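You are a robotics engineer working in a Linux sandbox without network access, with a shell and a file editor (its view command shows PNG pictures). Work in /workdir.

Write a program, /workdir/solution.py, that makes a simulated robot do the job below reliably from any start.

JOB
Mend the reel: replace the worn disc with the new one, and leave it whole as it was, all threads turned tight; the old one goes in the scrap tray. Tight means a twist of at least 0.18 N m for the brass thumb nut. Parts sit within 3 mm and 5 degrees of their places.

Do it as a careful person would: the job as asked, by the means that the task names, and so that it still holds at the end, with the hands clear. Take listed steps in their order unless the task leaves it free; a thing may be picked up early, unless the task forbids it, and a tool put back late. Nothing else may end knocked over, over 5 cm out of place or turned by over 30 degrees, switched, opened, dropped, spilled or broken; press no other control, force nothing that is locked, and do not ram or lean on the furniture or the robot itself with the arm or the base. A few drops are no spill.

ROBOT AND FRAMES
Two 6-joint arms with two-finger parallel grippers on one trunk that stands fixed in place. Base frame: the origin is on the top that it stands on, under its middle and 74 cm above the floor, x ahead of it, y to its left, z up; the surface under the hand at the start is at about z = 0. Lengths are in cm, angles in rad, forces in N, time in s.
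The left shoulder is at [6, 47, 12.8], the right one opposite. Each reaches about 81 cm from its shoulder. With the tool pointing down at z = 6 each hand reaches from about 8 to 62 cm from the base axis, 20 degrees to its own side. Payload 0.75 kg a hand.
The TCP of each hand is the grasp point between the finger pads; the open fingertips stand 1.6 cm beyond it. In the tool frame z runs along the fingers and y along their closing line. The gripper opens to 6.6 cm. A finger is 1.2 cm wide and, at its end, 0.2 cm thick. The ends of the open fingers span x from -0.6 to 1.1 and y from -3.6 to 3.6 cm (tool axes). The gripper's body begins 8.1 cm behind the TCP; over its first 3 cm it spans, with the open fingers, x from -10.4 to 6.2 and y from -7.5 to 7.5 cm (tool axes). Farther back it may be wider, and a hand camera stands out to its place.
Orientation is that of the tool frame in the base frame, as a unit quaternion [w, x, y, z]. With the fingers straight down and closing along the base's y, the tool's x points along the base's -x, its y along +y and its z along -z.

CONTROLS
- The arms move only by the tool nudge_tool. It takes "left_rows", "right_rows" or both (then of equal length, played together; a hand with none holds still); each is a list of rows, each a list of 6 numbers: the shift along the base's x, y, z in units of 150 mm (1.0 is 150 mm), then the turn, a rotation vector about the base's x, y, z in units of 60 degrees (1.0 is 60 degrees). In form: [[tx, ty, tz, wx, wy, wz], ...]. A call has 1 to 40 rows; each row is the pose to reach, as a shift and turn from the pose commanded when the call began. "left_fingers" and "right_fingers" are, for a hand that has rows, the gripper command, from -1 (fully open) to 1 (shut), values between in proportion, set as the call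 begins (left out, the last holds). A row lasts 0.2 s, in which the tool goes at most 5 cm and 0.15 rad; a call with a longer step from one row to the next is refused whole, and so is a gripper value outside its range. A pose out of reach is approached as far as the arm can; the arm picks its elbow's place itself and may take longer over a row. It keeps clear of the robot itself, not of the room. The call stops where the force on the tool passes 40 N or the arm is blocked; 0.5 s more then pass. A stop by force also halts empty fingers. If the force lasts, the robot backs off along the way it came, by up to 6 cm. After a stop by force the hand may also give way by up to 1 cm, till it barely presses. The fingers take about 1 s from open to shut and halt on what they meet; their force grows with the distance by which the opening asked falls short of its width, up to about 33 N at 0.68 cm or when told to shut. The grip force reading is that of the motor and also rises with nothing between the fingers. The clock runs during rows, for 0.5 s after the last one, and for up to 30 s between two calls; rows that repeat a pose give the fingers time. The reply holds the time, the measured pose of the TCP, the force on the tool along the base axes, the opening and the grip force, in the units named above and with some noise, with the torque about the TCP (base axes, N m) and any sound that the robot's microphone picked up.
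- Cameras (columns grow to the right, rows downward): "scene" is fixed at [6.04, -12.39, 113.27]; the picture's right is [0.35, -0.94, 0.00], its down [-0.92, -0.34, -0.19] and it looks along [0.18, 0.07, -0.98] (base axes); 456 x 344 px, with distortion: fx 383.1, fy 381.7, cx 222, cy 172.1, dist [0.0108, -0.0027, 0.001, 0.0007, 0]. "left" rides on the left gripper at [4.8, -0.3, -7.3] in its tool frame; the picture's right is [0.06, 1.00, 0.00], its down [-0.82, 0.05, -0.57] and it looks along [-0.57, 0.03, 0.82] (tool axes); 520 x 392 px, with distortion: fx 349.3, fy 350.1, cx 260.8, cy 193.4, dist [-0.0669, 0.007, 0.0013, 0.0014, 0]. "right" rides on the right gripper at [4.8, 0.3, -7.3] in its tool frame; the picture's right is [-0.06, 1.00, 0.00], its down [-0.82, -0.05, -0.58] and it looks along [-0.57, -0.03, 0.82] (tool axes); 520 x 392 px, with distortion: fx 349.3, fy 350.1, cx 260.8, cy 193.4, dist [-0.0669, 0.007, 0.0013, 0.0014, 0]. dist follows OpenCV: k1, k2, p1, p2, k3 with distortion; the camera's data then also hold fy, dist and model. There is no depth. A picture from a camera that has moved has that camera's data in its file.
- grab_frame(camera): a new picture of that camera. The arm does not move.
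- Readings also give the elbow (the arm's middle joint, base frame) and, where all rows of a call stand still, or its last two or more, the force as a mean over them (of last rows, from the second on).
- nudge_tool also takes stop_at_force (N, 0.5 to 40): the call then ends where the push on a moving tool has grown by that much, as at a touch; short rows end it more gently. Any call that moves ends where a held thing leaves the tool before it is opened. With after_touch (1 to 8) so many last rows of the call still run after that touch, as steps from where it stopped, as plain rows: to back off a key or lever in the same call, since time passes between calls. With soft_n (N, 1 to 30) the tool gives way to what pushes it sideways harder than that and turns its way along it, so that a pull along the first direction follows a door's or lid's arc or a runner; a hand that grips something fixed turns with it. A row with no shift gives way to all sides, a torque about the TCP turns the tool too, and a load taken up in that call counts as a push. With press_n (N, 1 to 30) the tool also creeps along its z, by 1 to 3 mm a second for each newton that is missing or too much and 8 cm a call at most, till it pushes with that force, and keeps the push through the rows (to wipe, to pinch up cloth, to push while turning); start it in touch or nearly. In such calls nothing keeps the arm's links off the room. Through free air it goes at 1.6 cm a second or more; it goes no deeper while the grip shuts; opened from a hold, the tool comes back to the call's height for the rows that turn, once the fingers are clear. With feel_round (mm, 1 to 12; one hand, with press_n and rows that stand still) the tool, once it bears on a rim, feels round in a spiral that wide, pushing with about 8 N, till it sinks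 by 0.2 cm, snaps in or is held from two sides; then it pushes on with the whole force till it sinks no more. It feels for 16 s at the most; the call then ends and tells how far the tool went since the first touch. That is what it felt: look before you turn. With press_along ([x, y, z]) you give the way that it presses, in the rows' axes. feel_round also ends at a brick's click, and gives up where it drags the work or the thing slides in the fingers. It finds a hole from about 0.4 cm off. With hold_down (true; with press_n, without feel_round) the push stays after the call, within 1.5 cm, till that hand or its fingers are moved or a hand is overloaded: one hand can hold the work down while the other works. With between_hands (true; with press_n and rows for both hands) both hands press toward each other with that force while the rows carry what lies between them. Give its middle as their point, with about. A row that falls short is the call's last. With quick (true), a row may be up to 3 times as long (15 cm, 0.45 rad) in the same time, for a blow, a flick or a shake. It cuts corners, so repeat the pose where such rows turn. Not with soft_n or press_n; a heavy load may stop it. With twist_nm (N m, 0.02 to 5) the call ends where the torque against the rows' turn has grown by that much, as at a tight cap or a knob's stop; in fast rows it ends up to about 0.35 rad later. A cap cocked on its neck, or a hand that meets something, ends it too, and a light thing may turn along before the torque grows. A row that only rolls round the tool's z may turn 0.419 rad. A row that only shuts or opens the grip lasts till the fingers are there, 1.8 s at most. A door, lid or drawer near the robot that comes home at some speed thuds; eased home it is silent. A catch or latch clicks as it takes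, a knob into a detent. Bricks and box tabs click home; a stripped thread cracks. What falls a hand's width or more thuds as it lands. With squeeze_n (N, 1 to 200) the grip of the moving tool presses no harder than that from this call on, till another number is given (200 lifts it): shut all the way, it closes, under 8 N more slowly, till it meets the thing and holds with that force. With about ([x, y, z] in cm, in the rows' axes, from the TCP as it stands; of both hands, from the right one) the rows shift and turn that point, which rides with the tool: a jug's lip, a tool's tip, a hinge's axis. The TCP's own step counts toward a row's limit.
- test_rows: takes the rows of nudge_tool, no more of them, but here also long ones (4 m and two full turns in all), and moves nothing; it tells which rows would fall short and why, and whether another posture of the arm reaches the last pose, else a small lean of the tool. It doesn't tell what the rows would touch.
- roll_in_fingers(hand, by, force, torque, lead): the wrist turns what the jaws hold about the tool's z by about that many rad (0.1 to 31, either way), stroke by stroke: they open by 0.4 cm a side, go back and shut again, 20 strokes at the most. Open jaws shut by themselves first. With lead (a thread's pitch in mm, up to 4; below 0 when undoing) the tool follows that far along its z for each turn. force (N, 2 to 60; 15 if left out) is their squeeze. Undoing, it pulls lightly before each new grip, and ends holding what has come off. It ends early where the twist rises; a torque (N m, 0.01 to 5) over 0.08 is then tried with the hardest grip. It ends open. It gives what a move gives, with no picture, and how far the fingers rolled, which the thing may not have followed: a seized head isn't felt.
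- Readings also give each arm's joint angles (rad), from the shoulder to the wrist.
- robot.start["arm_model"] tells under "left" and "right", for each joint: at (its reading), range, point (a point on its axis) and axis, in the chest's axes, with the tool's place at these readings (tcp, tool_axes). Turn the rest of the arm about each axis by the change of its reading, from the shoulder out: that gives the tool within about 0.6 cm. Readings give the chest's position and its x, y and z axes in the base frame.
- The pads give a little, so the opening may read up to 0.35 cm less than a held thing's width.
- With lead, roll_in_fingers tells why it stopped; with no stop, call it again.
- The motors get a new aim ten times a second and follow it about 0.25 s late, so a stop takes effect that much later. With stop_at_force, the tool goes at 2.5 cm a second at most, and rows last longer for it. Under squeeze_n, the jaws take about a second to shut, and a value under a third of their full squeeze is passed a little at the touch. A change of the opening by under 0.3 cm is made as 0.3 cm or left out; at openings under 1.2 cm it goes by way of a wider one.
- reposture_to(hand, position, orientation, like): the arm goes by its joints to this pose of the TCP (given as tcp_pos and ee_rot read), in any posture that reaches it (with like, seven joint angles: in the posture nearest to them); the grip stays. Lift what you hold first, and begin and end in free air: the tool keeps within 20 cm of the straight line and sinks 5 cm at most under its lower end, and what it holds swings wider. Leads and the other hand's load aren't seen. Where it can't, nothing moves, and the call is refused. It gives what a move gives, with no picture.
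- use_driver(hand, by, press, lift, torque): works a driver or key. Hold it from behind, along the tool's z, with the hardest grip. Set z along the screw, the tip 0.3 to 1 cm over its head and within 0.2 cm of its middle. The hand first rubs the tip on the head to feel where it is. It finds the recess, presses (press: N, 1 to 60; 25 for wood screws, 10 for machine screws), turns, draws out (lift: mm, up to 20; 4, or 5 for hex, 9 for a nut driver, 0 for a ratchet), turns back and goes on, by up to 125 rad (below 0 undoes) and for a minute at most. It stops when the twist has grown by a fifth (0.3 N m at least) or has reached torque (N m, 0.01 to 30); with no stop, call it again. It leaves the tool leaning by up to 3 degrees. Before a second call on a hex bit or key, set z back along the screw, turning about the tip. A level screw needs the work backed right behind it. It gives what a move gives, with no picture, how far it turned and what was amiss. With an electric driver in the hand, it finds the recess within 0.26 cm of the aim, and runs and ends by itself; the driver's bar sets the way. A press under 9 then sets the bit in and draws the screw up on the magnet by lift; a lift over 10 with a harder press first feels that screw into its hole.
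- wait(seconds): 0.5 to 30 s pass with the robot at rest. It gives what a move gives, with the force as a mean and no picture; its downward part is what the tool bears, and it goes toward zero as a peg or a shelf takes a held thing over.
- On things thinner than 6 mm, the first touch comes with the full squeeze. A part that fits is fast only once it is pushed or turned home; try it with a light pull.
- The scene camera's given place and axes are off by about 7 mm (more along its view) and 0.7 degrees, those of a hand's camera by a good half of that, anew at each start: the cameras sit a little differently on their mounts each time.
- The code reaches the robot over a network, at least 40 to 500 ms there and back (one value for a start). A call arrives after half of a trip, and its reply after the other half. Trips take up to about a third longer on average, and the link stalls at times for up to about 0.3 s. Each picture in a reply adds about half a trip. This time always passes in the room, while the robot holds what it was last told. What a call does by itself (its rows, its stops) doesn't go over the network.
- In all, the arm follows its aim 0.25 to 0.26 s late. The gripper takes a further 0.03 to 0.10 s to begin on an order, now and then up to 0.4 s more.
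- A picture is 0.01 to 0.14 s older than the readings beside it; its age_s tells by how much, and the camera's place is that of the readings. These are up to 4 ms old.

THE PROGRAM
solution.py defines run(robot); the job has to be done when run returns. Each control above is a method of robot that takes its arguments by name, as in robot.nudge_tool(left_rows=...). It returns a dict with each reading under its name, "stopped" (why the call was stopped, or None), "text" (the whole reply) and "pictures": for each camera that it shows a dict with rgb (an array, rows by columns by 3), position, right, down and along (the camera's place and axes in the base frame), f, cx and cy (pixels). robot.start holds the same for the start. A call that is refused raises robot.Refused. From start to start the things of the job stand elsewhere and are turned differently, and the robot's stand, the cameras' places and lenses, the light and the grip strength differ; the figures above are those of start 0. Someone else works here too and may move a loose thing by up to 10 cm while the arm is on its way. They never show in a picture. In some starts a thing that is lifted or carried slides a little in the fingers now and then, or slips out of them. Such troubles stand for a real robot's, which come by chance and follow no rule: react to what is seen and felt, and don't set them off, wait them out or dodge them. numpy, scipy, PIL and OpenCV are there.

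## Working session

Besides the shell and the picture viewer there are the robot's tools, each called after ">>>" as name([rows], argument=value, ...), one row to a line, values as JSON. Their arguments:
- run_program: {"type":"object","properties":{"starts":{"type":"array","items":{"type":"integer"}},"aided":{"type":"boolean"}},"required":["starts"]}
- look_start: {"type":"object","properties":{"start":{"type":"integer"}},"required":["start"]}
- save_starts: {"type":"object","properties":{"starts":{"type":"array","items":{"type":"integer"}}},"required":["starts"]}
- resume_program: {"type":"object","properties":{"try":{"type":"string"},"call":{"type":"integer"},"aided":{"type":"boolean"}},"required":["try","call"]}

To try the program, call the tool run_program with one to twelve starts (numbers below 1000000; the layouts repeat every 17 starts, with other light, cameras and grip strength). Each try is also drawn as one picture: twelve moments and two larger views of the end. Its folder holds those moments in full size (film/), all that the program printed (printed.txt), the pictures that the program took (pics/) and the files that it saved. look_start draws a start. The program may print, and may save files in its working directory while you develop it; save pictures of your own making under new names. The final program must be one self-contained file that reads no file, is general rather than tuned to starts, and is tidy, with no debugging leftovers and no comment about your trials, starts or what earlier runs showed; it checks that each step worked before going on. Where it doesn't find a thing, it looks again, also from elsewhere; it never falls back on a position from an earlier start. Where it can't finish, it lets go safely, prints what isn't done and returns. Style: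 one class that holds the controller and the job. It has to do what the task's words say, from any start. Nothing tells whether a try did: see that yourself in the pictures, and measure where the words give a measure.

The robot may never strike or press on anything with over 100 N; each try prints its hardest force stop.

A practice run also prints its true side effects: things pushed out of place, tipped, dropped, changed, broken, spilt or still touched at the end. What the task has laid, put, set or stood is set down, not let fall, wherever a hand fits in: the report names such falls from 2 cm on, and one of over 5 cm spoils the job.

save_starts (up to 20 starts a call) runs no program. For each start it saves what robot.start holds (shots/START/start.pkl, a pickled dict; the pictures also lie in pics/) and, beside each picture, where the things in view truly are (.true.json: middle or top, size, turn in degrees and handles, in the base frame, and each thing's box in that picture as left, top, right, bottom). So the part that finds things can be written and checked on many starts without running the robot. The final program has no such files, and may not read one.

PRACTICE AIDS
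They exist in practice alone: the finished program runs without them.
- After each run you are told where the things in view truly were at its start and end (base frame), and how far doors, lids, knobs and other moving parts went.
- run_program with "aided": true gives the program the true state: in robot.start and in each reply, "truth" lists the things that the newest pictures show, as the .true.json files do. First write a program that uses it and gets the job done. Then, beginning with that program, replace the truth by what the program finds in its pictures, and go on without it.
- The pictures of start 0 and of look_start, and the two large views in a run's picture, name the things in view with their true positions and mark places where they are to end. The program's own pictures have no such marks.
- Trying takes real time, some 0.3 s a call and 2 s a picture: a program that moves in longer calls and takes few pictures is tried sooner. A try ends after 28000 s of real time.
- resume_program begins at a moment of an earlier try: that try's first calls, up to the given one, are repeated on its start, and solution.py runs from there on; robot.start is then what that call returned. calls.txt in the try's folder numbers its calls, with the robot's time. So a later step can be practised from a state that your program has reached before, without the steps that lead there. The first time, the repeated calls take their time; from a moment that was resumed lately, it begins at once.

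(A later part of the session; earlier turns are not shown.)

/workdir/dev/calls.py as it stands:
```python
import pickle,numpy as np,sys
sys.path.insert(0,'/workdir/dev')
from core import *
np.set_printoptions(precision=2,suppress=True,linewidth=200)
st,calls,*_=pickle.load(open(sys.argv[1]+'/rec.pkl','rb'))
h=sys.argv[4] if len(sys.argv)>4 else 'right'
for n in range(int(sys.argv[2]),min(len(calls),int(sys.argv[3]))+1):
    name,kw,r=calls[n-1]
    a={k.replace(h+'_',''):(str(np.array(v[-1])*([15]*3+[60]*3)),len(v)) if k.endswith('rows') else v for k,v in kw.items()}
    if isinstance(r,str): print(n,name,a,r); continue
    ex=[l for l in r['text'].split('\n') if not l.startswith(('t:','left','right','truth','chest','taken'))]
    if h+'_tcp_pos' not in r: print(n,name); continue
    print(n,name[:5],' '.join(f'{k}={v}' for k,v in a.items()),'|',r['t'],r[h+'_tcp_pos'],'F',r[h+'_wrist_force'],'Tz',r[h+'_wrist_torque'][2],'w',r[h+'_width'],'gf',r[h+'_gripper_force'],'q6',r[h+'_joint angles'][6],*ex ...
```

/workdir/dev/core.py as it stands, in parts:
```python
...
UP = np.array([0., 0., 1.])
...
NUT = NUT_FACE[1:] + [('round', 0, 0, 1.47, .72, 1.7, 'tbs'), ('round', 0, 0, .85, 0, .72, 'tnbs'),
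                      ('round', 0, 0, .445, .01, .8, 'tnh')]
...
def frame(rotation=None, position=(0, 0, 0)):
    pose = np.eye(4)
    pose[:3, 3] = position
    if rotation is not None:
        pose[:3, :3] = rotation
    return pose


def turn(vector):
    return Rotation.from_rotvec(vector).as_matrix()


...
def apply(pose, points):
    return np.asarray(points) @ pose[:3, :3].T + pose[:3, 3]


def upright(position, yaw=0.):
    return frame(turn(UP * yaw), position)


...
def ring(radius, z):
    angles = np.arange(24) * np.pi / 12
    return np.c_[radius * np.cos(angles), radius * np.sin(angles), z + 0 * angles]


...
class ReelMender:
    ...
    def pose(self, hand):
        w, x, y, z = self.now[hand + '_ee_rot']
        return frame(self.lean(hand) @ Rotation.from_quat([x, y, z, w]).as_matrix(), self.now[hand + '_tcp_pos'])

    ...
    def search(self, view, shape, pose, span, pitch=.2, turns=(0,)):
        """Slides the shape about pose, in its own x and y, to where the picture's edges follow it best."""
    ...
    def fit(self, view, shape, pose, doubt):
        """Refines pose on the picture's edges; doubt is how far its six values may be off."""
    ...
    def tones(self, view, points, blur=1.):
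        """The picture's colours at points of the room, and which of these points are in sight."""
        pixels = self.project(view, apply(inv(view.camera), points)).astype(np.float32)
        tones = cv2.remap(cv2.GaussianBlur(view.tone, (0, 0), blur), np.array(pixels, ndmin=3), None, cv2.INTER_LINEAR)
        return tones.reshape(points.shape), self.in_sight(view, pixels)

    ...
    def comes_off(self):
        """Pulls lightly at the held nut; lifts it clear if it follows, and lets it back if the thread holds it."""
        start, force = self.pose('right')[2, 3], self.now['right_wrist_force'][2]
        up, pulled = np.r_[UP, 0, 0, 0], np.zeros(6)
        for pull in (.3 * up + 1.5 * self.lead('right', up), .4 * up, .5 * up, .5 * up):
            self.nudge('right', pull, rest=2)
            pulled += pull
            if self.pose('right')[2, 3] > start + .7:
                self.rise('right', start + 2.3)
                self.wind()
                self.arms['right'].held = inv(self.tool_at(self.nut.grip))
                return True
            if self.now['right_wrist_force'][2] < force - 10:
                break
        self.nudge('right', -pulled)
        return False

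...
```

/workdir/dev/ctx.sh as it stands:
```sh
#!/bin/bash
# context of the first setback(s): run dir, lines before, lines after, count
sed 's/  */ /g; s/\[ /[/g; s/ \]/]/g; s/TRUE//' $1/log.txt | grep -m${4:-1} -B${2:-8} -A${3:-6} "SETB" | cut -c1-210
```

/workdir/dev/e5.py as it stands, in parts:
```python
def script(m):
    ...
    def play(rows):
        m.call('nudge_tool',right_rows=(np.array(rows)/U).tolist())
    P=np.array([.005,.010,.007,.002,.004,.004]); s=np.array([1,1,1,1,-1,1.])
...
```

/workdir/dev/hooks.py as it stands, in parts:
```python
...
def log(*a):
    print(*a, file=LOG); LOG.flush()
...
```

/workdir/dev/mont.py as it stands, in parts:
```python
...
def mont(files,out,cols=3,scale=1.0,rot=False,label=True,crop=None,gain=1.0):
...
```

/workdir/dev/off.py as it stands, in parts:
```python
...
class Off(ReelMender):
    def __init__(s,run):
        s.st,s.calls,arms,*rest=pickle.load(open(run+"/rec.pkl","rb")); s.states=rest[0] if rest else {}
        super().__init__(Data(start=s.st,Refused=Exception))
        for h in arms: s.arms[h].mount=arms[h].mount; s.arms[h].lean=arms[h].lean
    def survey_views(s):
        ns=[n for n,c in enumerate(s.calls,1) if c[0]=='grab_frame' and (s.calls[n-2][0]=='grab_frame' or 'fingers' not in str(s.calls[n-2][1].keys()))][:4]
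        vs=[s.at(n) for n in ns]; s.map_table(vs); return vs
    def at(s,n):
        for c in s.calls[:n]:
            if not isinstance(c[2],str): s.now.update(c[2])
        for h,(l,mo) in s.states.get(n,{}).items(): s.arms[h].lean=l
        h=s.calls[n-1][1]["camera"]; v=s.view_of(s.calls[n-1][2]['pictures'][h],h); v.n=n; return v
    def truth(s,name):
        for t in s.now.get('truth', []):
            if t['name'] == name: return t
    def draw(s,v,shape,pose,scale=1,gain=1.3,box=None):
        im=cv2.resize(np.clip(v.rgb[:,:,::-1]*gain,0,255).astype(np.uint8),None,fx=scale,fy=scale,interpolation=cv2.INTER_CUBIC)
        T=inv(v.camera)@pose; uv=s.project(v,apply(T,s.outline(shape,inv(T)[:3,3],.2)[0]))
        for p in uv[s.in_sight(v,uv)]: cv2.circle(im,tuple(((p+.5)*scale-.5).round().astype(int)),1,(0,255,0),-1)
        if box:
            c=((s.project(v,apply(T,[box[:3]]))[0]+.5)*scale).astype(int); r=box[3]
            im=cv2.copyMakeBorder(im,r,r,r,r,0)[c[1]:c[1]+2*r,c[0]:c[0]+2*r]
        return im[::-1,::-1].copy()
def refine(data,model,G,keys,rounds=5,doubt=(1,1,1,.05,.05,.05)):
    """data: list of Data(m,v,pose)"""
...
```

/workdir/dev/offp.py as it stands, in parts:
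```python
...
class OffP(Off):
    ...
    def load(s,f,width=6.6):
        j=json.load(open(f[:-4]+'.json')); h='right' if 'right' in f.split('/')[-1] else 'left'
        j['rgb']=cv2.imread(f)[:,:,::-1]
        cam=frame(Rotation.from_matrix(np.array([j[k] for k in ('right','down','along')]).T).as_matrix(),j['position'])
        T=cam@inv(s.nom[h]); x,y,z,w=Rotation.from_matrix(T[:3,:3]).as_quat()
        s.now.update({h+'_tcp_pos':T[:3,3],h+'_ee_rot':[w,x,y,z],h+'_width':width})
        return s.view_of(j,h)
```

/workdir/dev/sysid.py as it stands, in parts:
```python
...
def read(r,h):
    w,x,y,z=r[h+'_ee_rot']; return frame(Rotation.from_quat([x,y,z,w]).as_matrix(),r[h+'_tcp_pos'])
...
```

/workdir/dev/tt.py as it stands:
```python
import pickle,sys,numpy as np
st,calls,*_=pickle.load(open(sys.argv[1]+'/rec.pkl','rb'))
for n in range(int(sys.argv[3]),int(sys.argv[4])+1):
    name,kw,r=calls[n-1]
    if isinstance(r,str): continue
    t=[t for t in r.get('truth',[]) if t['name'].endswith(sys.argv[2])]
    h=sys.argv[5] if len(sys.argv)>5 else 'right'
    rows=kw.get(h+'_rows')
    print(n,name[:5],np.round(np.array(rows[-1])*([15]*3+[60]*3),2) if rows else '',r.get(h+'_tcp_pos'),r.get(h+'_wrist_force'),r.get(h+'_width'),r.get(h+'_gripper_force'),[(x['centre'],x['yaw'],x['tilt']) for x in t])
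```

```bash
cd /workdir; sed 's/  */ /g; s/\[ /[/g; s/ \]/]/g' runs/023_start19/log.txt | sed -n '/!!! DROP/,$p' | grep -v "^ ~" | cut -c1-170 | head -120
```

```text
!!! DROP TRUE [25.6, -18.6, 0.9] yaw 104.0 tilt 180
#121 > find nut t 221.3
#122 go r [17. -9. 32.] n 1 miss [-0.32 -0.17 -0.57 -0.29 0.49 0.77]
#123 spot nut 0.92 [24.47 -19.67 2.13]
#123 > sight right nut t 224.2
#125 go r [21.47 -19.67 13.93] n 1 miss [0.17 0.23 -0.02 0.22 -0.26 -0.45]
#126 fit 5 [25.17 -18.95 0.54] yaw 0.0 z [-0. -0.] m 0.63 s 1.00
#126 fit T48 [24.92 -19.19 1.27] yaw 163.6 z [0. -0.] m 0.44 s 1.00
#126 fit T89 [21.54 -23.19 0.79] yaw 93.3 z [-0. 0.3] m 0.53 s 1.00
#126 fit T180 [25.32 -18.94 0.32] yaw 0.0 z [-0.3 -0.2] m 0.86 s 1.00
#127 go r [25.32 -18.94 6.12] n 1 miss [0.23 -0.08 -0.21 0.04 0.06 -0.34]
#128 fit 5 [25.44 -18.64 -0.37] yaw 0.0 z [0. -0.1] m 0.70 s 1.00
#128 fit T48 [26. -18.63 -0.62] yaw -179.6 z [-0.1 -0.] m 0.48 s 1.00
#128 fit T89 [25.38 -18.63 -0.49] yaw -177.3 z [0. 0.] m 0.60 s 1.00
#128 fit T180 [25.42 -18.64 0.25] yaw 0.0 z [-0.4 -0.1] m 0.87 s 1.00
#128 > clear_away nut t 232.4
#128 > pick right nut t 232.4
#128 > sight right nut t 232.4
#131 go r [22.42 -18.64 12.05] n 2 miss [0.02 0.06 -0.02 0.11 0.09 0.12]
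#132 fit 5 [25.29 -18.83 -0.35] yaw 0.0 z [0. -0.1] m 0.76 s 1.00
#132 fit T48 [25.55 -18.86 -0.03] yaw 175.6 z [0.1 0.] m 0.56 s 1.00
#132 fit T89 [25.3 -18.83 -0.54] yaw 177.5 z [-0.2 0.] m 0.65 s 1.00
#132 fit T180 [25.28 -18.84 0.27] yaw 0.0 z [-0.6 -0.1] m 0.90 s 1.00
#134 go r [25.28 -18.84 6.07] n 2 miss [-0.02 0.09 0.01 0.04 -0.17 0.]
#135 fit 5 [25.42 -18.63 -0.39] yaw 0.0 z [-0. -0.1] m 0.75 s 1.00
#135 fit T48 [25.97 -18.62 -0.64] yaw 179.8 z [0. -0.] m 0.46 s 1.00
#135 fit T89 [25.38 -18.63 -0.49] yaw -179.5 z [0. 0.] m 0.58 s 1.00
#135 fit T180 [25.42 -18.63 0.22] yaw 0.0 z [-0.4 -0.1] m 0.88 s 1.00
#136 go r [26.22 -18.63 6.07] n 1 miss [0.06 -0.04 0.02 0.43 -0.01 0.51]
#137 fit 5 [25.6 -18.6 -0.07] yaw 0.0 z [0. -0.1] m 0.94 s 1.00
#137 fit T48 [25.68 -18.62 -0.41] yaw -174.7 z [0.1 -0.] m 0.51 s 1.00
#137 fit T89 [25.58 -18.59 0.02] yaw -179.1 z [-0.1 -0.] m 0.47 s 1.00
#137 fit T180 [25.63 -18.62 0.17] yaw 0.0 z [0.1 -0.] m 0.82 s 1.00
#139 go r [26.41 -18.6 4.78] n 1 miss [0.02 -0.05 -0.07 -0.2 -0.1 -0.23]
#146 slide r [26.41 -18.6 2.08] left 0.00 F [-0.2, -0.5, 1.4] 
#147 go r [26.41 -18.6 1.78] n 1 miss [0.04 0.02 0.02 -0.13 -0.24 -0.01]
#154 slide r [26.36 -18.65 3.75] left 0.00 F [0.8, 0.9, -5.1] TRUE [25.5, -18.9, 3.2] yaw 105.0 tilt 180
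#154 > park right t 262.5
#155 go r [26.26 -18.77 13.] n 1 miss [-0.62 -0.43 -0.27 -0.26 0.98 0.31]
#156 go r [12.59 -17.04 13.] n 1 miss [0.16 0.04 -0.5 -0.3 0.56 -0.57]
#157 go r [12.59 -17.04 7.93] n 1 miss [0.11 0.23 -0.15 -0.18 0.1 -0.11]
#158 fit 3 [13.04 -17.27 6.] yaw -0.3 z [-33.6 0.6] m 0.86 s 1.00
#158 fit 3 [13.02 -17.29 5.97] yaw -0.6 z [-32.5 1.2] m 0.94 s 1.00
#158 fit 3 [13. -17.23 6.11] yaw 1.2 z [-32.8 -1.9] m 0.89 s 1.00
#158 fit 3 [12.97 -17.26 6.26] yaw -0.3 z [-33.9 0.6] m 0.92 s 1.00
#158 held [-0.54 -0.03 2.11] tilt [32.4 1.4] TRUE [12.3, -17.2, 7.0] yaw 103.0 tilt 145
#159 go r [12.46 -16.97 3.91] n 1 miss [-0.1 -0.12 -0.02 -0.3 0.1 0.11]
#166 slide r [12.46 -16.97 0.81] left 1.72 F [-0.5, 0.6, -0.5] TRUE [12.4, -16.9, 1.5] yaw 104.0 tilt 148
#171 slide r [12.6 -17.02 4.52] left 0.00 F [-0.2, 1.4, -2.9] 
#171 > sight right nut t 282.9
#173 go r [10.14 -17.05 12.21] n 1 miss [-0.22 -0.16 -0.02 -0.36 0.11 0.34]
#174 fit 5 [12.67 -17.22 -0.2] yaw -1.0 z [0. -0.1] m 0.71 s 1.00
#174 fit T48 [13.24 -17.23 -0.39] yaw 178.4 z [-0.1 0.] m 0.58 s 1.00
#174 fit T89 [12.56 -17.21 -0.19] yaw 176.3 z [0.1 -0.] m 0.62 s 1.00
#174 fit T180 [12.67 -17.22 0.35] yaw -1.0 z [-0.3 0.2] m 0.85 s 1.00
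#176 go r [12.67 -17.22 6.15] n 2 miss [0.01 0.11 0.1 0.05 -0.02 -0.34]
#177 fit 5 [12.82 -17. -0.36] yaw -1.0 z [0. 0.] m 0.76 s 1.00
#177 fit T48 [13.46 -17.02 -0.77] yaw 178.2 z [-0. 0.] m 0.48 s 1.00
#177 fit T89 [12.79 -17. -0.49] yaw 178.0 z [0.1 -0.] m 0.63 s 1.00
#177 fit T180 [12.82 -17. 0.26] yaw -1.0 z [-0.4 -0.1] m 0.86 s 1.00
#177 > clear_away nut t 290.7
#177 > pick right nut t 290.7
#177 > sight right nut t 290.7
#179 go r [9.82 -17. 12.06] n 1 miss [-0.14 -0.12 0.14 0.21 0.11 0.23]
#180 fit 5 [12.66 -17.21 -0.27] yaw -1.0 z [-0. -0.] m 0.79 s 1.00
#180 fit T48 [13.01 -17.24 -0.14] yaw 176.4 z [0. 0.] m 0.53 s 1.00
#180 fit T89 [12.67 -17.23 -0.5] yaw -179.7 z [-0.1 -0.] m 0.70 s 1.00
#180 fit T180 [12.67 -17.22 0.29] yaw -1.0 z [-0.4 0.] m 0.88 s 1.00
#181 go r [12.67 -17.22 6.09] n 1 miss [0.06 0.05 -0.34 -0.29 -0.01 -0.]
#182 fit 5 [12.82 -16.98 -0.37] yaw -1.0 z [0. -0.1] m 0.73 s 1.00
#182 fit T48 [13.16 -17.03 -0.23] yaw 176.8 z [0.1 0.] m 0.41 s 1.00
#182 fit T89 [12.8 -16.98 -0.53] yaw 179.7 z [0.3 0.] m 0.62 s 1.00
#182 fit T180 [12.82 -16.98 0.26] yaw -1.0 z [0.1 -0.1] m 0.84 s 1.00
#183 go r [13.62 -16.98 6.11] n 1 miss [0.16 0.03 0.14 0.88 -0.1 0.34]
#184 fit 5 [13.03 -16.87 0.03] yaw -1.0 z [0. -0.] m 1.00 s 1.00
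#184 fit T48 [13.25 -16.93 0.07] yaw 164.5 z [0. -0.] m 0.48 s 1.00
#184 fit T89 [13.98 -16.65 0.01] yaw -18.2 z [0.2 -0.1] m 0.44 s 1.00
#184 fit T180 [13.04 -16.84 0.27] yaw -1.0 z [0.3 0.1] m 0.79 s 1.00
#186 go r [13.83 -16.87 4.88] n 1 miss [-0.05 -0.06 -0.03 -0.17 -0.17 -0.05]
#193 slide r [13.83 -16.87 2.18] left 0.00 F [-1.0, -0.6, 2.6] 
#194 go r [13.83 -16.87 1.88] n 1 miss [0. 0.02 0.12 0.08 -0.06 -0.01]
#200 slide r [13.8 -17.04 3.77] left 0.00 F [0.2, 0.8, -3.6] TRUE [13.0, -17.1, 3.0] yaw 114.0 tilt 180
#200 > park right t 316.4
#202 go r [12.65 -17.17 7.87] n 2 miss [0.1 0.09 0.08 -0.06 0.03 0.]
#203 fit 3 [12.97 -17.22 5.89] yaw 0.0 z [-32.6 -1.3] m 0.92 s 1.00
#203 fit 3 [13.05 -17.26 5.68] yaw -1.0 z [-33. 0.6] m 0.90 s 1.00
#203 fit 3 [13.01 -17.25 5.62] yaw -0.7 z [-31.2 -0.] m 0.94 s 1.00
#203 fit 3 [12.98 -17.21 5.97] yaw -0.3 z [-33.9 -0.6] m 0.93 s 1.00
#203 held [-0.46 0.01 2.17] tilt [31.2 0.] TRUE [12.4, -17.2, 6.7] yaw 110.0 tilt 145
#204 go r [12.54 -17.01 3.97] n 1 miss [-0.05 0.06 -0.31 -0.52 0.15 0.11]
#212 slide r [12.54 -17.01 0.87] left 1.73 F [0.1, 0.0, 0.3] TRUE [12.4, -17.0, 1.5] yaw 111.0 tilt 146
#217 slide r [12.61 -17.05 4.6] left 0.00 F [-0.9, 0.4, -3.3] 
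#217 > sight right nut t 333.7
#220 go r [10.07 -17.04 12.23] n 2 miss [-0.01 -0.03 -0.11 -0.36 0.16 -0.23]
#221 fit 5 [12.8 -17.39 -0.23] yaw -0.8 z [-0. -0.1] m 0.75 s 1.00
#221 fit T48 [13.19 -17.33 -0.09] yaw -171.9 z [-0. 0.1] m 0.49 s 1.00
#221 fit T89 [12.81 -17.42 -0.45] yaw 178.8 z [-0.1 0.] m 0.69 s 1.00
#221 fit T180 [12.82 -17.39 0.31] yaw -0.8 z [-0.5 -0.] m 0.84 s 1.00
#222 go r [12.82 -17.39 6.11] n 1 miss [0.26 0.03 -0.12 -0.17 0.03 0.11]
#223 fit 5 [12.94 -17.16 -0.37] yaw -0.8 z [-0.1 -0.] m 0.72 s 1.00
#223 fit T48 [13.12 -17.08 0.06] yaw -172.0 z [-0.1 0.1] m 0.45 s 1.00
#223 fit T89 [12.93 -17.17 -0.48] yaw 179.8 z [0.1 -0.] m 0.59 s 1.00
#223 fit T180 [12.95 -17.16 0.22] yaw -0.8 z [-0.5 -0.3] m 0.84 s 1.00
#223 > clear_away nut t 341.7
#223 > pick right nut t 341.7
#223 > sight right nut t 341.7
#225 go r [9.95 -17.16 12.02] n 1 miss [-0.17 0.01 0.25 0.45 -0.07 0.12]
#226 fit 5 [12.84 -17.36 -0.29] yaw -0.8 z [0.1 -0.] m 0.78 s 1.00
#226 fit T48 [13.19 -17.43 -0.15] yaw 169.5 z [0.1 -0.1] m 0.58 s 1.00
#226 fit T89 [12.62 -17.24 -0.08] yaw -59.3 z [-0.1 0.2] m 0.62 s 1.00
#226 fit T180 [12.84 -17.36 0.29] yaw -0.8 z [-0.4 0.] m 0.81 s 1.00
#227 go r [12.84 -17.36 6.09] n 1 miss [0.07 -0.09 -0.36 -0.4 -0.08 -0.]
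#228 fit 5 [12.95 -17.14 -0.38] yaw -0.8 z [-0.1 -0.1] m 0.71 s 1.00
#228 fit T48 [13.22 -17.08 -0.05] yaw -172.9 z [-0. 0.1] m 0.39 s 1.00
#228 fit T89 [12.83 -17.01 -0.36] yaw -60.6 z [-0. 0.] m 0.53 s 1.00
#228 fit T180 [12.96 -17.14 0.21] yaw -0.8 z [-0.4 0.1] m 0.87 s 1.00
#229 go r [13.76 -17.14 6.06] n 1 miss [0.13 0.18 0.03 0.47 -0.17 0.48]
#230 fit 5 [13.09 -17. -0.46] yaw -0.8 z [-0. -0.1] m 0.96 s 1.00
#230 fit T48 [13.51 -17.01 -0.12] yaw -175.4 z [0.1 -0.] m 0.46 s 1.00
#230 fit T89 [14.22 -16.96 0.02] yaw -25.8 z [0. -0.] m 0.43 s 1.00
```

```bash
cd /workdir && sed 's/  */ /g; s/\[ /[/g; s/ \]/]/g' runs/023_start21/log.txt | sed -n '/!!! DROP/,$p' | grep -E "slide|> (pick|park)|!" | cut -c1-150 | head -40; python dev/tt.py runs/023_start26 " nut" 146 155 | cut -c1-160
```

```text
!!! DROP TRUE [27.5, -8.4, 0.9] yaw 41.0 tilt 180
#137 > pick right nut t 245.7
#154 slide r [28.34 -8.25 1.85] left 0.00 F [-0.7, -2.9, 7.6] 
#169 slide r [28.34 -7.77 3.9] left 0.00 F [2.4, 3.1, -2.5] TRUE [27.5, -7.9, 3.0] yaw 39.0 tilt 178
#169 > park right t 282.2
#183 slide r [24.53 -14.06 0.69] left 1.66 F [-0.4, 1.1, 3.6] TRUE [24.4, -14.1, 1.4] yaw 42.0 tilt 152
#188 slide r [24.53 -14.15 4.37] left 0.00 F [2.3, 1.5, -2.4] 
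#194 > pick right nut t 310.9
#212 slide r [25.48 -13.8 1.84] left 0.00 F [1.0, 0.9, 3.1] 
#226 slide r [25.48 -13.46 3.86] left 0.00 F [0.8, 0.3, -3.4] TRUE [24.7, -13.6, 3.2] yaw 42.0 tilt 179
#226 > park right t 347.8
#238 slide r [24.49 -14.03 0.72] left 1.76 F [0.2, -2.6, 0.5] TRUE [24.5, -14.1, 1.5] yaw 47.0 tilt 146
#243 slide r [24.62 -14.23 4.48] left 0.00 F [0.6, 2.1, -2.9] 
#249 > pick right nut t 373.2
#271 slide r [26.08 -14.14 1.86] left 0.00 F [2.9, -0.7, 6.3] 
#285 slide r [26.11 -13.62 3.85] left 0.00 F [1.4, 0.6, -4.3] TRUE [25.2, -13.8, 3.1] yaw 35.0 tilt 178
#285 > park right t 415.6
#298 slide r [24.51 -14.06 0.77] left 1.71 F [-1.5, -0.3, 2.8] TRUE [24.2, -14.0, 1.5] yaw 39.0 tilt 148
#304 slide r [24.39 -14.12 4.48] left 0.00 F [1.9, 1.5, -1.9] 
#310 > pick right nut t 442.7
#331 slide r [25.36 -13.72 1.84] left 0.00 F [-1.4, -1.2, 2.4] 
#344 slide r [25.34 -13.48 3.84] left 0.00 F [-1.0, -0.4, -4.0] TRUE [24.6, -13.7, 2.9] yaw 34.0 tilt 179
#344 > park right t 483.6
#356 slide r [24.51 -14. 0.69] left 1.81 F [0.8, 0.4, 2.4] TRUE [24.3, -14.0, 1.5] yaw 40.0 tilt 146
#361 slide r [24.5 -14.08 4.5] left 0.00 F [0.3, -0.1, -1.9] 
#368 > pick right nut t 510.4
#386 slide r [25.66 -13.75 1.84] left 0.00 F [1.9, -1.1, 6.3] 
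#400 slide r [25.8 -13.54 3.86] left 0.00 F [3.9, 4.1, -2.7] TRUE [24.9, -13.6, 3.2] yaw 35.0 tilt 179
#400 > park right t 547.6
#412 slide r [24.61 -14.02 0.79] left 1.79 F [3.1, 2.9, 3.3] TRUE [24.2, -14.0, 1.5] yaw 40.0 tilt 146
#417 slide r [24.53 -14.11 4.58] left 0.00 F [0.4, 1.3, -1.8] 
#424 > pick right nut t 575.8
#446 slide r [25.67 -13.73 1.82] left 0.00 F [1.6, 0.5, 4.6] 
#460 slide r [25.64 -13.29 3.85] left 0.00 F [0.9, 1.7, -3.5] TRUE [24.9, -13.4, 2.9] yaw 37.0 tilt 178
#460 > park right t 618.2
#473 slide r [24.5 -14.03 0.73] left 1.73 F [0.2, 0.0, 1.2] TRUE [24.3, -14.0, 1.5] yaw 41.0 tilt 148
#478 slide r [24.45 -14.13 4.45] left 0.00 F [0.1, 0.2, -2.7] 
#485 > pick right nut t 646.2
#502 slide r [25.6 -13.86 1.83] left 0.00 F [-1.5, -1.2, 1.3] 
#516 slide r [25.58 -13.4 3.86] left 0.00 F [-0.9, -0.8, -4.8] TRUE [24.9, -13.7, 3.2] yaw 35.0 tilt 179
146 nudge [ 0.03  0.07 -0.32  0.03 -0.03  0.11] [25.21, -10.29, 1.68] [0.5, 1.0, 1.7] 4.2 0.0 [([25.3, -10.2, 0.9], -100.0, 0)]
147 nudge [-0.01  0.08  0.35  0.15 -0.03 -0.11] [25.09, -10.42, 1.69] [1.0, 0.9, 0.2] 4.2 0.0 [([25.3, -10.2, 0.9], -100.0, 0)]
148 nudge [ 0.11  0.21  0.34  0.49 -0.26 -0.12] [25.18, -10.4, 1.7] [0.8, 0.1, -1.0] 4.2 0.1 [([25.3, -10.2, 0.9], -100.0, 0)]
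149 nudge [ 0.02  0.19  0.33  0.37 -0.14 -0.  ] [25.23, -10.17, 1.96] [1.5, 1.4, -2.8] 4.2 0.1 [([25.3, -10.2, 0.9], -100.0, 0)]
150 nudge [0. 0. 0. 0. 0. 0.] [25.2, -10.14, 1.99] [0.8, -0.3, 0.0] 2.84 33.1 [([25.3, -10.1, 0.9], -100.0, 0)]
151 nudge [ 0.13  0.24  0.96  0.61 -0.33 -0.04] [25.2, -10.17, 2.45] [-0.2, -0.4, -4.6] 2.84 33.1 [([25.2, -10.1, 1.4], -100.0, 0)]
152 nudge [ 0.    0.    0.5   0.02 -0.02 -0.  ] [25.16, -10.19, 3.02] [-0.5, -0.3, -4.2] 2.84 33.0 [([25.2, -10.1, 2.0], -100.0, 0)]
153 nudge [ 0.    0.    0.5   0.02 -0.02 -0.  ] [25.19, -10.09, 3.5] [-0.4, -0.1, -4.2] 2.84 33.0 [([25.3, -10.1, 2.4], -100.0, 0)]
154 nudge [ 0.    0.    0.5   0.02 -0.   -0.  ] [25.16, -10.17, 4.01] [-0.4, 0.3, -4.7] 2.84 32.8 [([25.2, -10.1, 2.9], -100.0, 0)]
155 nudge [-0.16  0.24  9.95  0.03 -0.26  0.23] [25.5, -9.54, 12.12] [1.1, 1.3, 0.8] 0.0 25.4 []
```

```bash
cd /workdir && dev/ctx.sh runs/023_start19 8 22 | cut -c1-160; python dev/calls.py runs/023_start19 228 234 | cut -c1-230; cat > dev/t2.py <<'E'
import sys; sys.path.insert(0,'dev')
from off import *
ims=[]
for run,ns in (('runs/023_start19',((132,[25.28,-18.84,.27]),(135,[25.42,-18.63,.22]),(137,[25.63,-18.62,.17]),(182,[12.82,-16.98,.26]))),):
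    o=Off(run)
    for shape in (o.nut.falls[2][1],NUT):
      for n,p in ns:
        v=o.at(n); r=o.fit(v,shape,o.search(v,shape,upright([*p[:2],0]),1).pose,[1,1,1,.01,.01,.001])
        ims.append(o.draw(v,shape,r.pose,4,box=(0,0,1,190),gain=1.5))
mont(ims,'viz/m.png',4)
E
python dev/t2.py
```

```text
#230 fit 5 [13.09 -17. -0.46] yaw -0.8 z [-0. -0.1] m 0.96 s 1.00
#230 fit T48 [13.51 -17.01 -0.12] yaw -175.4 z [0.1 -0.] m 0.46 s 1.00
#230 fit T89 [14.22 -16.96 0.02] yaw -25.8 z [0. -0.] m 0.43 s 1.00
#230 fit T180 [13.18 -17.03 0.24] yaw -0.8 z [0.2 0.] m 0.80 s 1.00
#232 go r [13.89 -17.01 4.39] n 1 miss [0.03 -0.06 0.03 -0.03 -0.07 -0.19]
#239 slide r [13.89 -17.01 1.69] left 0.00 F [0.4, -1.4, 10.4] 
 ~ -3,5,226/2 -4,-1,188/2 3,5,140/2 -4,-4,101/2 0,-1,64/2 -2,0,19/2 0,4,10/10
#243 ! nudge_tool ['stopped in row 3 (right hand): the force on the tool passed its limit at 43 N (the readings are from after the stop); the commanded pose is 
#243 ! SETBACK in pick the right hand was stopped: stopped in row 3 (right hand): the force on the tool passed its limit at 43 N (the readings are from after th
#243 > free_hands t 365.9
#245 go r [13.9 -16.76 13.] n 1 miss [-0.15 0.11 0.45 0.73 0.1 -0.35]
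#246 > pick right nut t 371.9
#246 > sight right nut t 371.9
#248 go r [10.09 -17.01 11.34] n 1 miss [0.05 -0.11 -0.18 -0.41 0.41 -0.58]
#249 fit 5 [12.8 -17.41 -0.26] yaw -0.8 z [-0. 0.] m 0.80 s 1.00
#249 fit T48 [13.1 -17.44 -0.06] yaw 173.3 z [0.1 0.] m 0.54 s 1.00
#249 fit T89 [12.78 -17.39 -0.39] yaw 156.3 z [-0. -0.] m 0.62 s 1.00
#249 fit T180 [12.81 -17.42 0.32] yaw -0.8 z [-0.4 -0.2] m 0.88 s 1.00
#250 go r [12.81 -17.42 6.12] n 1 miss [0. -0.08 -0.29 -0.33 0.28 -0.23]
#251 fit 5 [13.06 -17.18 -0.43] yaw -0.8 z [0. -0.1] m 0.58 s 1.00
#251 fit T48 [13.34 -17.28 -0.25] yaw 165.3 z [-0.1 -0.] m 0.44 s 1.00
#251 fit T89 [12.71 -17.25 -0.11] yaw 59.6 z [-0. -0.] m 0.54 s 1.00
#251 fit T180 [12.95 -17.16 0.2] yaw -0.8 z [-0.6 -0.] m 0.85 s 1.00
#251 ! SETBACK in pick the nut has turned over
Traceback (most recent call last):
 File "solution.py", line 1083, in run
 try: script(m)
 ~~~~~~^^^
 File "solution.py", line 1093, in script
 m.pick('right', m.nut) if m.reaches('right', m.nut.pose[:3, 3] + 12 * UP) else m.fetch('right', m.nut)
 ~~~~~~^^^^^^^^^^^^^^^^
228 grab_frame
229 nudge rows=('[ 0.99  0.13 -0.39 -0.38 34.29  0.23]', 9) | 350.8 [13.63, -17.32, 6.03] F [-0.5, -1.7, 1.1] Tz -0.02 w 6.57 gf 0.1 q6 0.754
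230 grab_frame
231 nudge rows=('[0. 0. 0. 0. 0. 0.]', 5) fingers=-0.27272727272727293 | 353.0 [13.64, -17.31, 6.03] F [-0.7, 0.1, 0.6] Tz 0.0 w 4.19 gf 0.0 q6 0.752
232 nudge rows=('[ 0.25  0.3  -1.64  0.51 -0.18  0.36]', 5) | 354.6 [13.86, -16.95, 4.36] F [-1.2, 0.0, 1.2] Tz -0.01 w 4.19 gf 0.0 q6 0.714
233 nudge rows=('[-0.13 -0.23 -0.72 -0.43  0.38  0.04]', 1) | 355.4 [13.86, -16.96, 3.95] F [-0.8, 1.9, 1.9] Tz 0.0 w 4.19 gf 0.2 q6 0.703
234 nudge rows=('[ 0.02 -0.03 -0.4  -0.07 -0.03 -0.11]', 1) | 356.2 [13.85, -17.02, 3.57] F [1.5, 1.7, 2.0] Tz 0.05 w 4.19 gf 0.1 q6 0.702
```

View /workdir/viz/m.png

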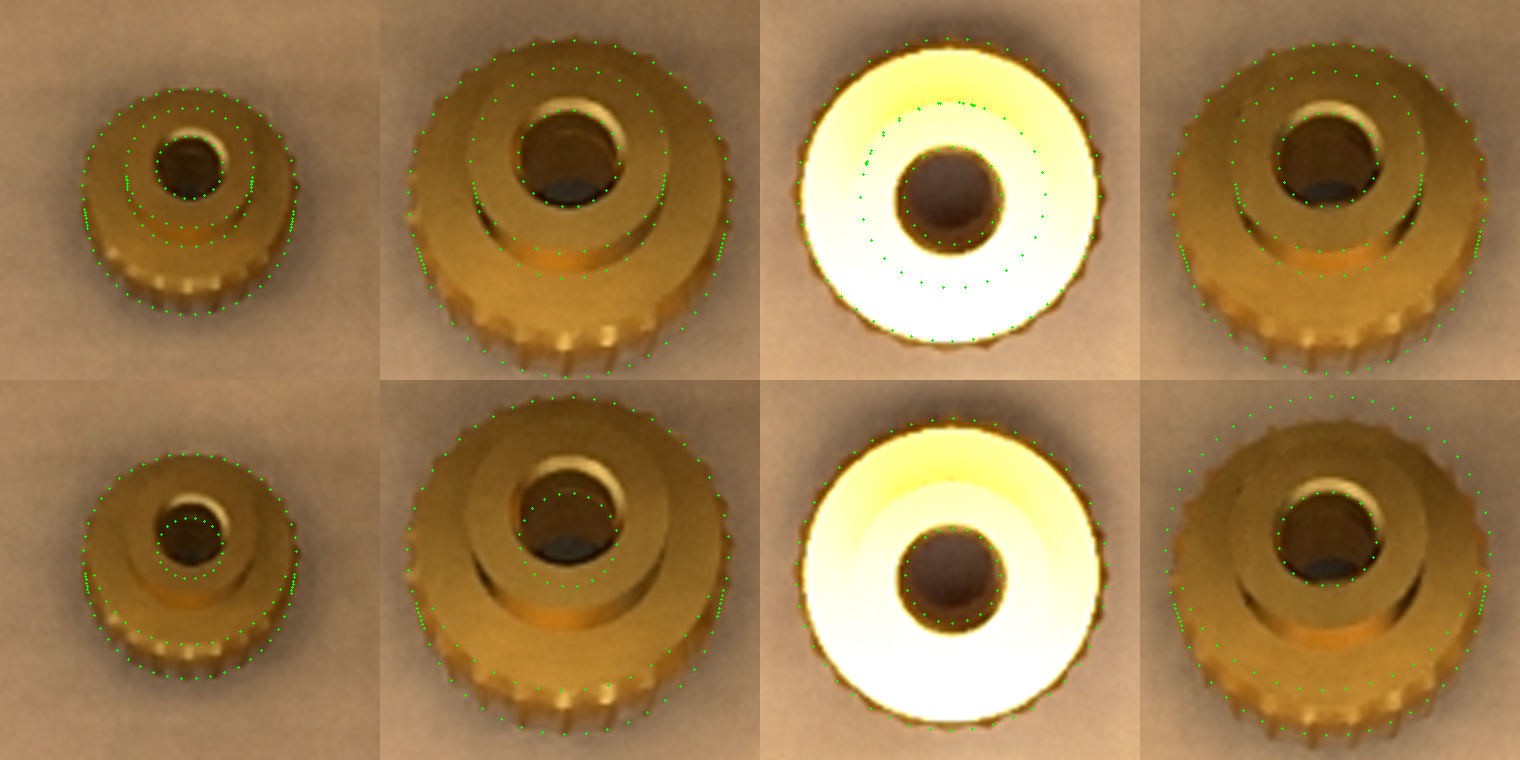

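```bash
cd /workdir && cat > dev/t2.py <<'E'
import sys,re,glob; sys.path.insert(0,'dev')
from off import *
data=[]
for run,k in (('runs/023_start19',99),('runs/023_start21',24)):
    o=Off(run); L=open(run+'/log.txt').read(); L=L[L.index('!!! DROP'):]
    for n,p in re.findall(r'#(\d+)   fit T180 \[(.*?)\]',L)[:k]:
        v=o.at(int(n))
        if v.camera[2,2]<-.93: continue
        data.append(Data(m=o,v=v,pose=upright(np.fromstring(p,sep=' ')),true=o.truth('brass thumb nut')))
lie=frame(turn([0,np.pi,0]),1.8*UP)
def model(g): return Data(lie=lie,solids=[('round',0,0,g.R,g.a,g.b,'tnbs'),('round',0,0,g.r,0,g.c,'tnbs'),('round',0,0,.445,.01,.8,'tnh')])
G=dict(R=1.47,a=.8,b=1.7,r=.85,c=.45)
S=refine(data,model,G,['R','a','b','r','c'],6,(1,1,1,.012,.012,.001))
print(len(data),np.mean([d.pose[2,3] for d in data]),np.std([d.pose[2,3] for d in data]))
mont([d.m.draw(d.v,S,d.pose,4,box=(0,0,1,190),gain=1.5) for d in data[1:3]+data[-2:]],'viz/m.png',4)
F=[]
for d in sorted(glob.glob('runs/018_start*')):
    c=pickle.load(open(d+'/rec.pkl','rb'))[1]
    f=[r['right_wrist_force'][2] for n,kw,r in c if not isinstance(r,str) and n=='nudge_tool' and len(kw.get('right_rows',[]))>4 and kw['right_rows'][-1][2]<0]
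    F.append(np.sort(f)[-3:].tolist())
print(F)
E
python dev/t2.py; sed 's/  */ /g; s/\[ /[/g; s/ \]/]/g' runs/023_start18/log.txt | sed -n '/!!! DROP/,$p' | grep -E "spot|SETB|fit (5|T180)|> find" | head -16 | cut -c1-120
```

```text
#123 > find nut t 236.8
#129 spot nut 0.65 [15.15 3.16 -0.55]
#135 fit 5 [11.15 6.98 -0.62] yaw 0.0 z [0. 0.] m 0.30 s 1.00
#135 fit T180 [11.2 6.95 -0.94] yaw -0.0 z [0. -0.] m 0.24 s 1.00
#135 > find nut . t 307.8
#139 spot nut 0.56 [5.01 -14.62 -0.16]
#139 ! SETBACK in sight the nut was not where it had been
#139 > find nut t 335.9
#142 spot nut 0.66 [15.13 -20.55 -0.53]
#146 fit 5 [15.96 -18.15 -0.26] yaw 0.0 z [-0. -0.] m 0.34 s 1.00
#146 fit T180 [16.31 -18.51 -1.05] yaw -0.0 z [0. -0.1] m 0.40 s 1.00
#146 > find nut . t 399.7
#146 spot nut 0.84 [25.6 -27.2 -0.15]
#146 ! SETBACK in sight the nut was not where it had been
#146 > find nut t 399.7
#149 spot nut 0.92 [25.32 -28.06 -0.64]Traceback (most recent call last):
  File "/workdir/dev/t2.py", line 13, in <module>
    S=refine(data,model,G,['R','a','b','r','c'],6,(1,1,1,.012,.012,.001))
  File "/workdir/dev/off.py", line 39, in refine
    P,D,I=allpts(S); ok=np.ones(len(P),bool)
          ~~~~~~^^^
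  File "/workdir/dev/off.py", line 37, in allpts
    pc=[(p,t,np.full(len(p),k)) for k,s in enumerate(S) for p,t in m.solid_edges(s,eye,.3)]
                                           ~~~~~~~~~^^^
TypeError: 'types.SimpleNamespace' object is not iterable
```

View /workdir/viz/m.png

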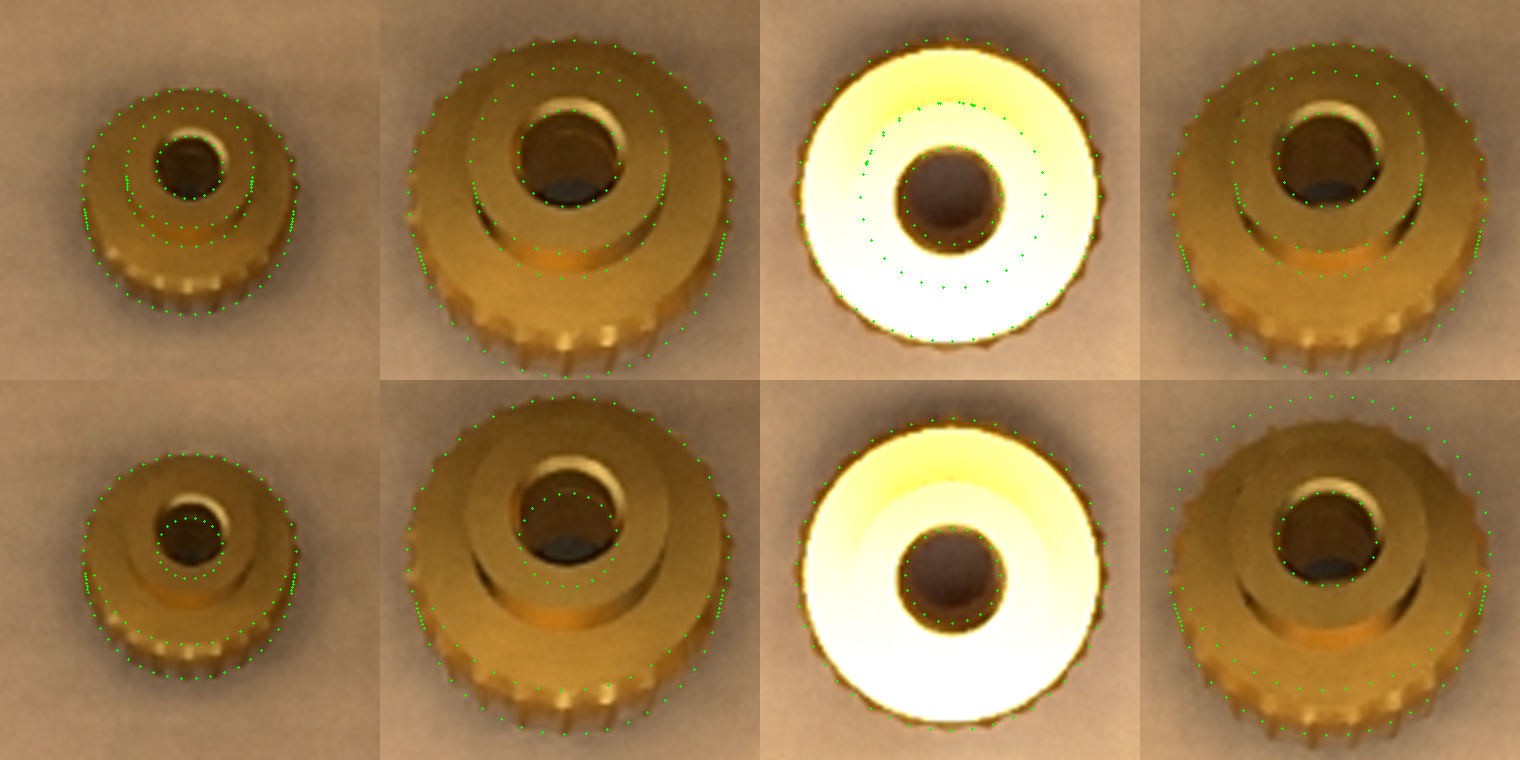

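```bash
cd /workdir && python - <<'E'
s=open('dev/t2.py').read()
s=s.replace("def model(g): return Data(lie=lie,solids=[('round',0,0,g.R,g.a,g.b,'tnbs'),('round',0,0,g.r,0,g.c,'tnbs'),('round',0,0,.445,.01,.8,'tnh')])",
"def model(g): return [('round',0,0,g.R,1.8-g.b,1.8-g.a,'tnbs'),('round',0,0,g.r,1.8-g.c,1.8,'tnbs'),('round',0,0,.445,1,1.79,'tnh')]")
s=s.replace("mont([d.m.draw(d.v,S,d.pose,4,box=(0,0,1,190),gain=1.5) for d in data[1:3]+data[-2:]],'viz/m.png',4)","""ims=[d.m.draw(d.v,S,d.pose,4,box=(0,0,1,190),gain=1.5) for d in data[1:3]+data[-2:]]
o=Off('runs/023_start18')
for n,p in ((123,[25.1,-27.9,0]),(129,[15.15,3.16,-.55]),(139,[5.01,-14.62,-.16]),(142,[15.13,-20.55,-.53])):
    ims.append(o.draw(o.at(n+(n==123)*2),NUT,upright(p),2,box=(0,0,1,190)) if o.calls[n+(n==123)*2-1][0]=='grab_frame' else ims[0]*0)
print([n for n,c in enumerate(o.calls,1) if c[0]=='grab_frame' and 120<n<150])
mont(ims,'viz/m.png',4)""")
open('dev/t2.py','w').write(s)
E
python dev/t2.py
```

```text
{'R': 1.595, 'a': 0.976, 'b': 1.261, 'r': 0.92, 'c': 0.652} match 0.89
34 -0.573407985859916 0.16693065375452606
[123, 126, 129, 135, 139, 142, 146, 149]
[[1.3, 1.6, 1.7], [2.1, 2.5, 3.2], [1.6, 1.6, 3.3], [1.5, 1.6, 2.3], [1.5, 1.8, 2.7], [5.0, 5.7, 6.8], [2.3, 2.9, 3.7], [1.9, 2.0, 2.2], [1.8, 2.5, 2.6], [1.6, 2.4, 2.5], [1.5, 2.5, 3.2], [2.3, 2.7, 2.8]]
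```

View /workdir/viz/m.png

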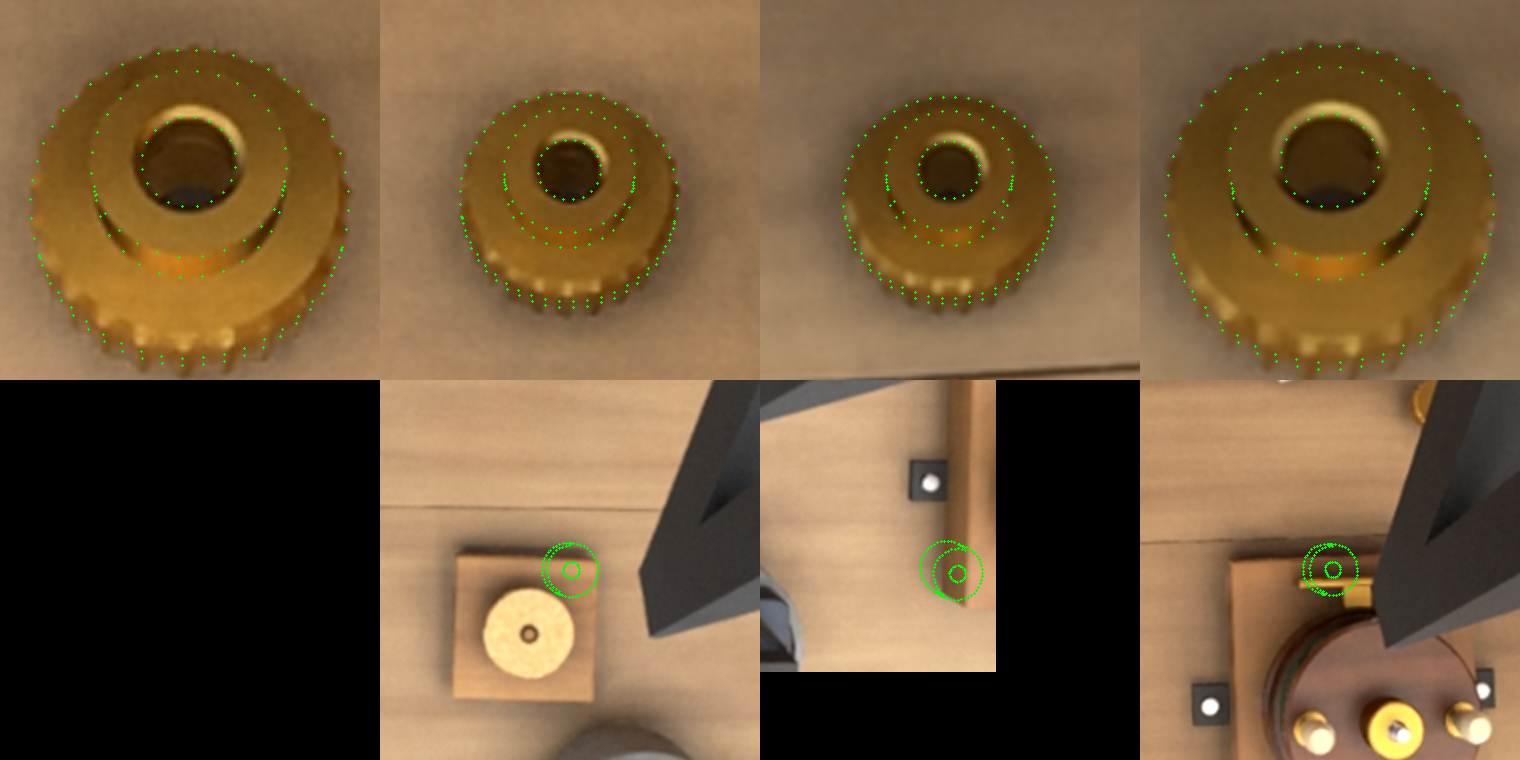

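```bash
cd /workdir && cat > dev/nutdata.py <<'E'
import sys,re,glob; sys.path.insert(0,'/workdir/dev')
from off import *
def load(runs,cap=14):
    data=[]
    for run in runs:
        o=Off(run); vs=o.survey_views(); L=open(run+'/log.txt').read(); seen=set()
        for n,p in re.findall(r'#(\d+)   fit (?:4|5|T180) \[(.*?)\]',L):
            n=int(n)
            if n in seen or len(seen)>=cap: continue
            v=o.at(n); t=o.truth('brass thumb nut'); p=np.fromstring(p,sep=' ')
            if not t or v.camera[2,2]<-.93 or v.width<6 or norm(p[:2]-t['centre'][:2])>1.5: continue
            seen.add(n); data.append(Data(m=o,v=v,pose=upright([*p[:2],t['centre'][2]-.9]),tilt=t['tilt'],run=run[5:],n=n,z=t['centre'][2]-.9))
    return data
E
cat > dev/t2.py <<'E'
import sys; sys.path.insert(0,'dev')
from nutdata import *
import core
data=load(sorted(glob.glob('runs/018_start*'))+sorted(glob.glob('runs/023_start*')))
H1=[('round',0,0,.445,1,1.79,'tnh')]; H0=[('round',0,0,.445,.01,.8,'tnh')]
F=[('round',0,0,1.36,1.7,1.8,'nh')]
V={'now':NUT,'x3':NUT+H1*2+H0*2,
 'new':F+H1+H0+[('round',0,0,1.49,.85,1.7,'tbs'),('round',0,0,.85,0,.6,'tnbs')],
 'newx3':F+H1*3+H0*3+[('round',0,0,1.49,.85,1.7,'tbs'),('round',0,0,.85,0,.6,'tnbs')],
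 'newx2':F+H1*2+H0*2+[('round',0,0,1.5,.78,1.65,'tbs'),('round',0,0,.85,0,.55,'tnbs')]}
for name,S in V.items():
    inv_=Data(solids=S,lie=frame(turn([0,np.pi,0]),1.8*UP)); R=[]
    for d in data:
        r=[d.m.fit(d.v,s,d.m.search(d.v,s,d.pose,1.4).pose,[1,1,1,.012,.012,.001]) for s in (S,inv_)]
        k=d.tilt>90; R.append((k,r[k].match,r[k].match-r[1-k].match,r[k].pose[2,3]-d.z))
    R=np.array(R)
    for k in (0,1):
        x=R[R[:,0]==k]; print(name,k,len(x),'match %.2f min %.2f margin %.2f'%(x[:,1].mean(),x[:,1].min(),x[:,2].mean()),np.sort(x[:,2])[:4],'z %.2f+-%.2f'%(x[:,3].mean(),x[:,3].std()))
B=[]
for d in data:
    t,s=d.m.tones(d.v,apply(d.pose,ring(1.1,1.2))); B.append(np.percentile((t-d.m.wood['right'])@[0,1,-1],[25,50,75]))
print(np.min(B,0),np.mean(B,0))
E
time python dev/t2.py
```

```text
now 0 70 match 0.89 min 0.76 margin 0.46 [0.27 0.34 0.35 0.36] z 0.01+-0.18
now 1 24 match 0.86 min 0.80 margin 0.16 [0.03 0.08 0.1  0.1 ] z 0.22+-0.06
x3 0 70 match 0.92 min 0.76 margin 0.34 [0.18 0.21 0.25 0.25] z -0.06+-0.23
x3 1 24 match 0.88 min 0.81 margin 0.11 [0.07 0.08 0.08 0.09] z 0.14+-0.08
new 0 70 match 0.92 min 0.79 margin 0.48 [0.38 0.39 0.39 0.4 ] z -0.07+-0.19
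new 1 24 match 0.85 min 0.75 margin 0.14 [-0.    0.08  0.09  0.09] z 0.29+-0.06
newx3 0 70 match 0.94 min 0.79 margin 0.36 [0.17 0.25 0.26 0.27] z -0.13+-0.25
newx3 1 24 match 0.86 min 0.79 margin 0.10 [0.03 0.05 0.05 0.07] z 0.12+-0.07
newx2 0 70 match 0.92 min 0.80 margin 0.40 [0.28 0.29 0.29 0.3 ] z -0.10+-0.19
newx2 1 24 match 0.86 min 0.81 margin 0.15 [0.07 0.09 0.11 0.12] z 0.08+-0.06
[0.32 0.33 0.34] [0.38 0.39 0.4 ]
real	0m25.226s
user	0m24.004s
sys	0m1.359s
```

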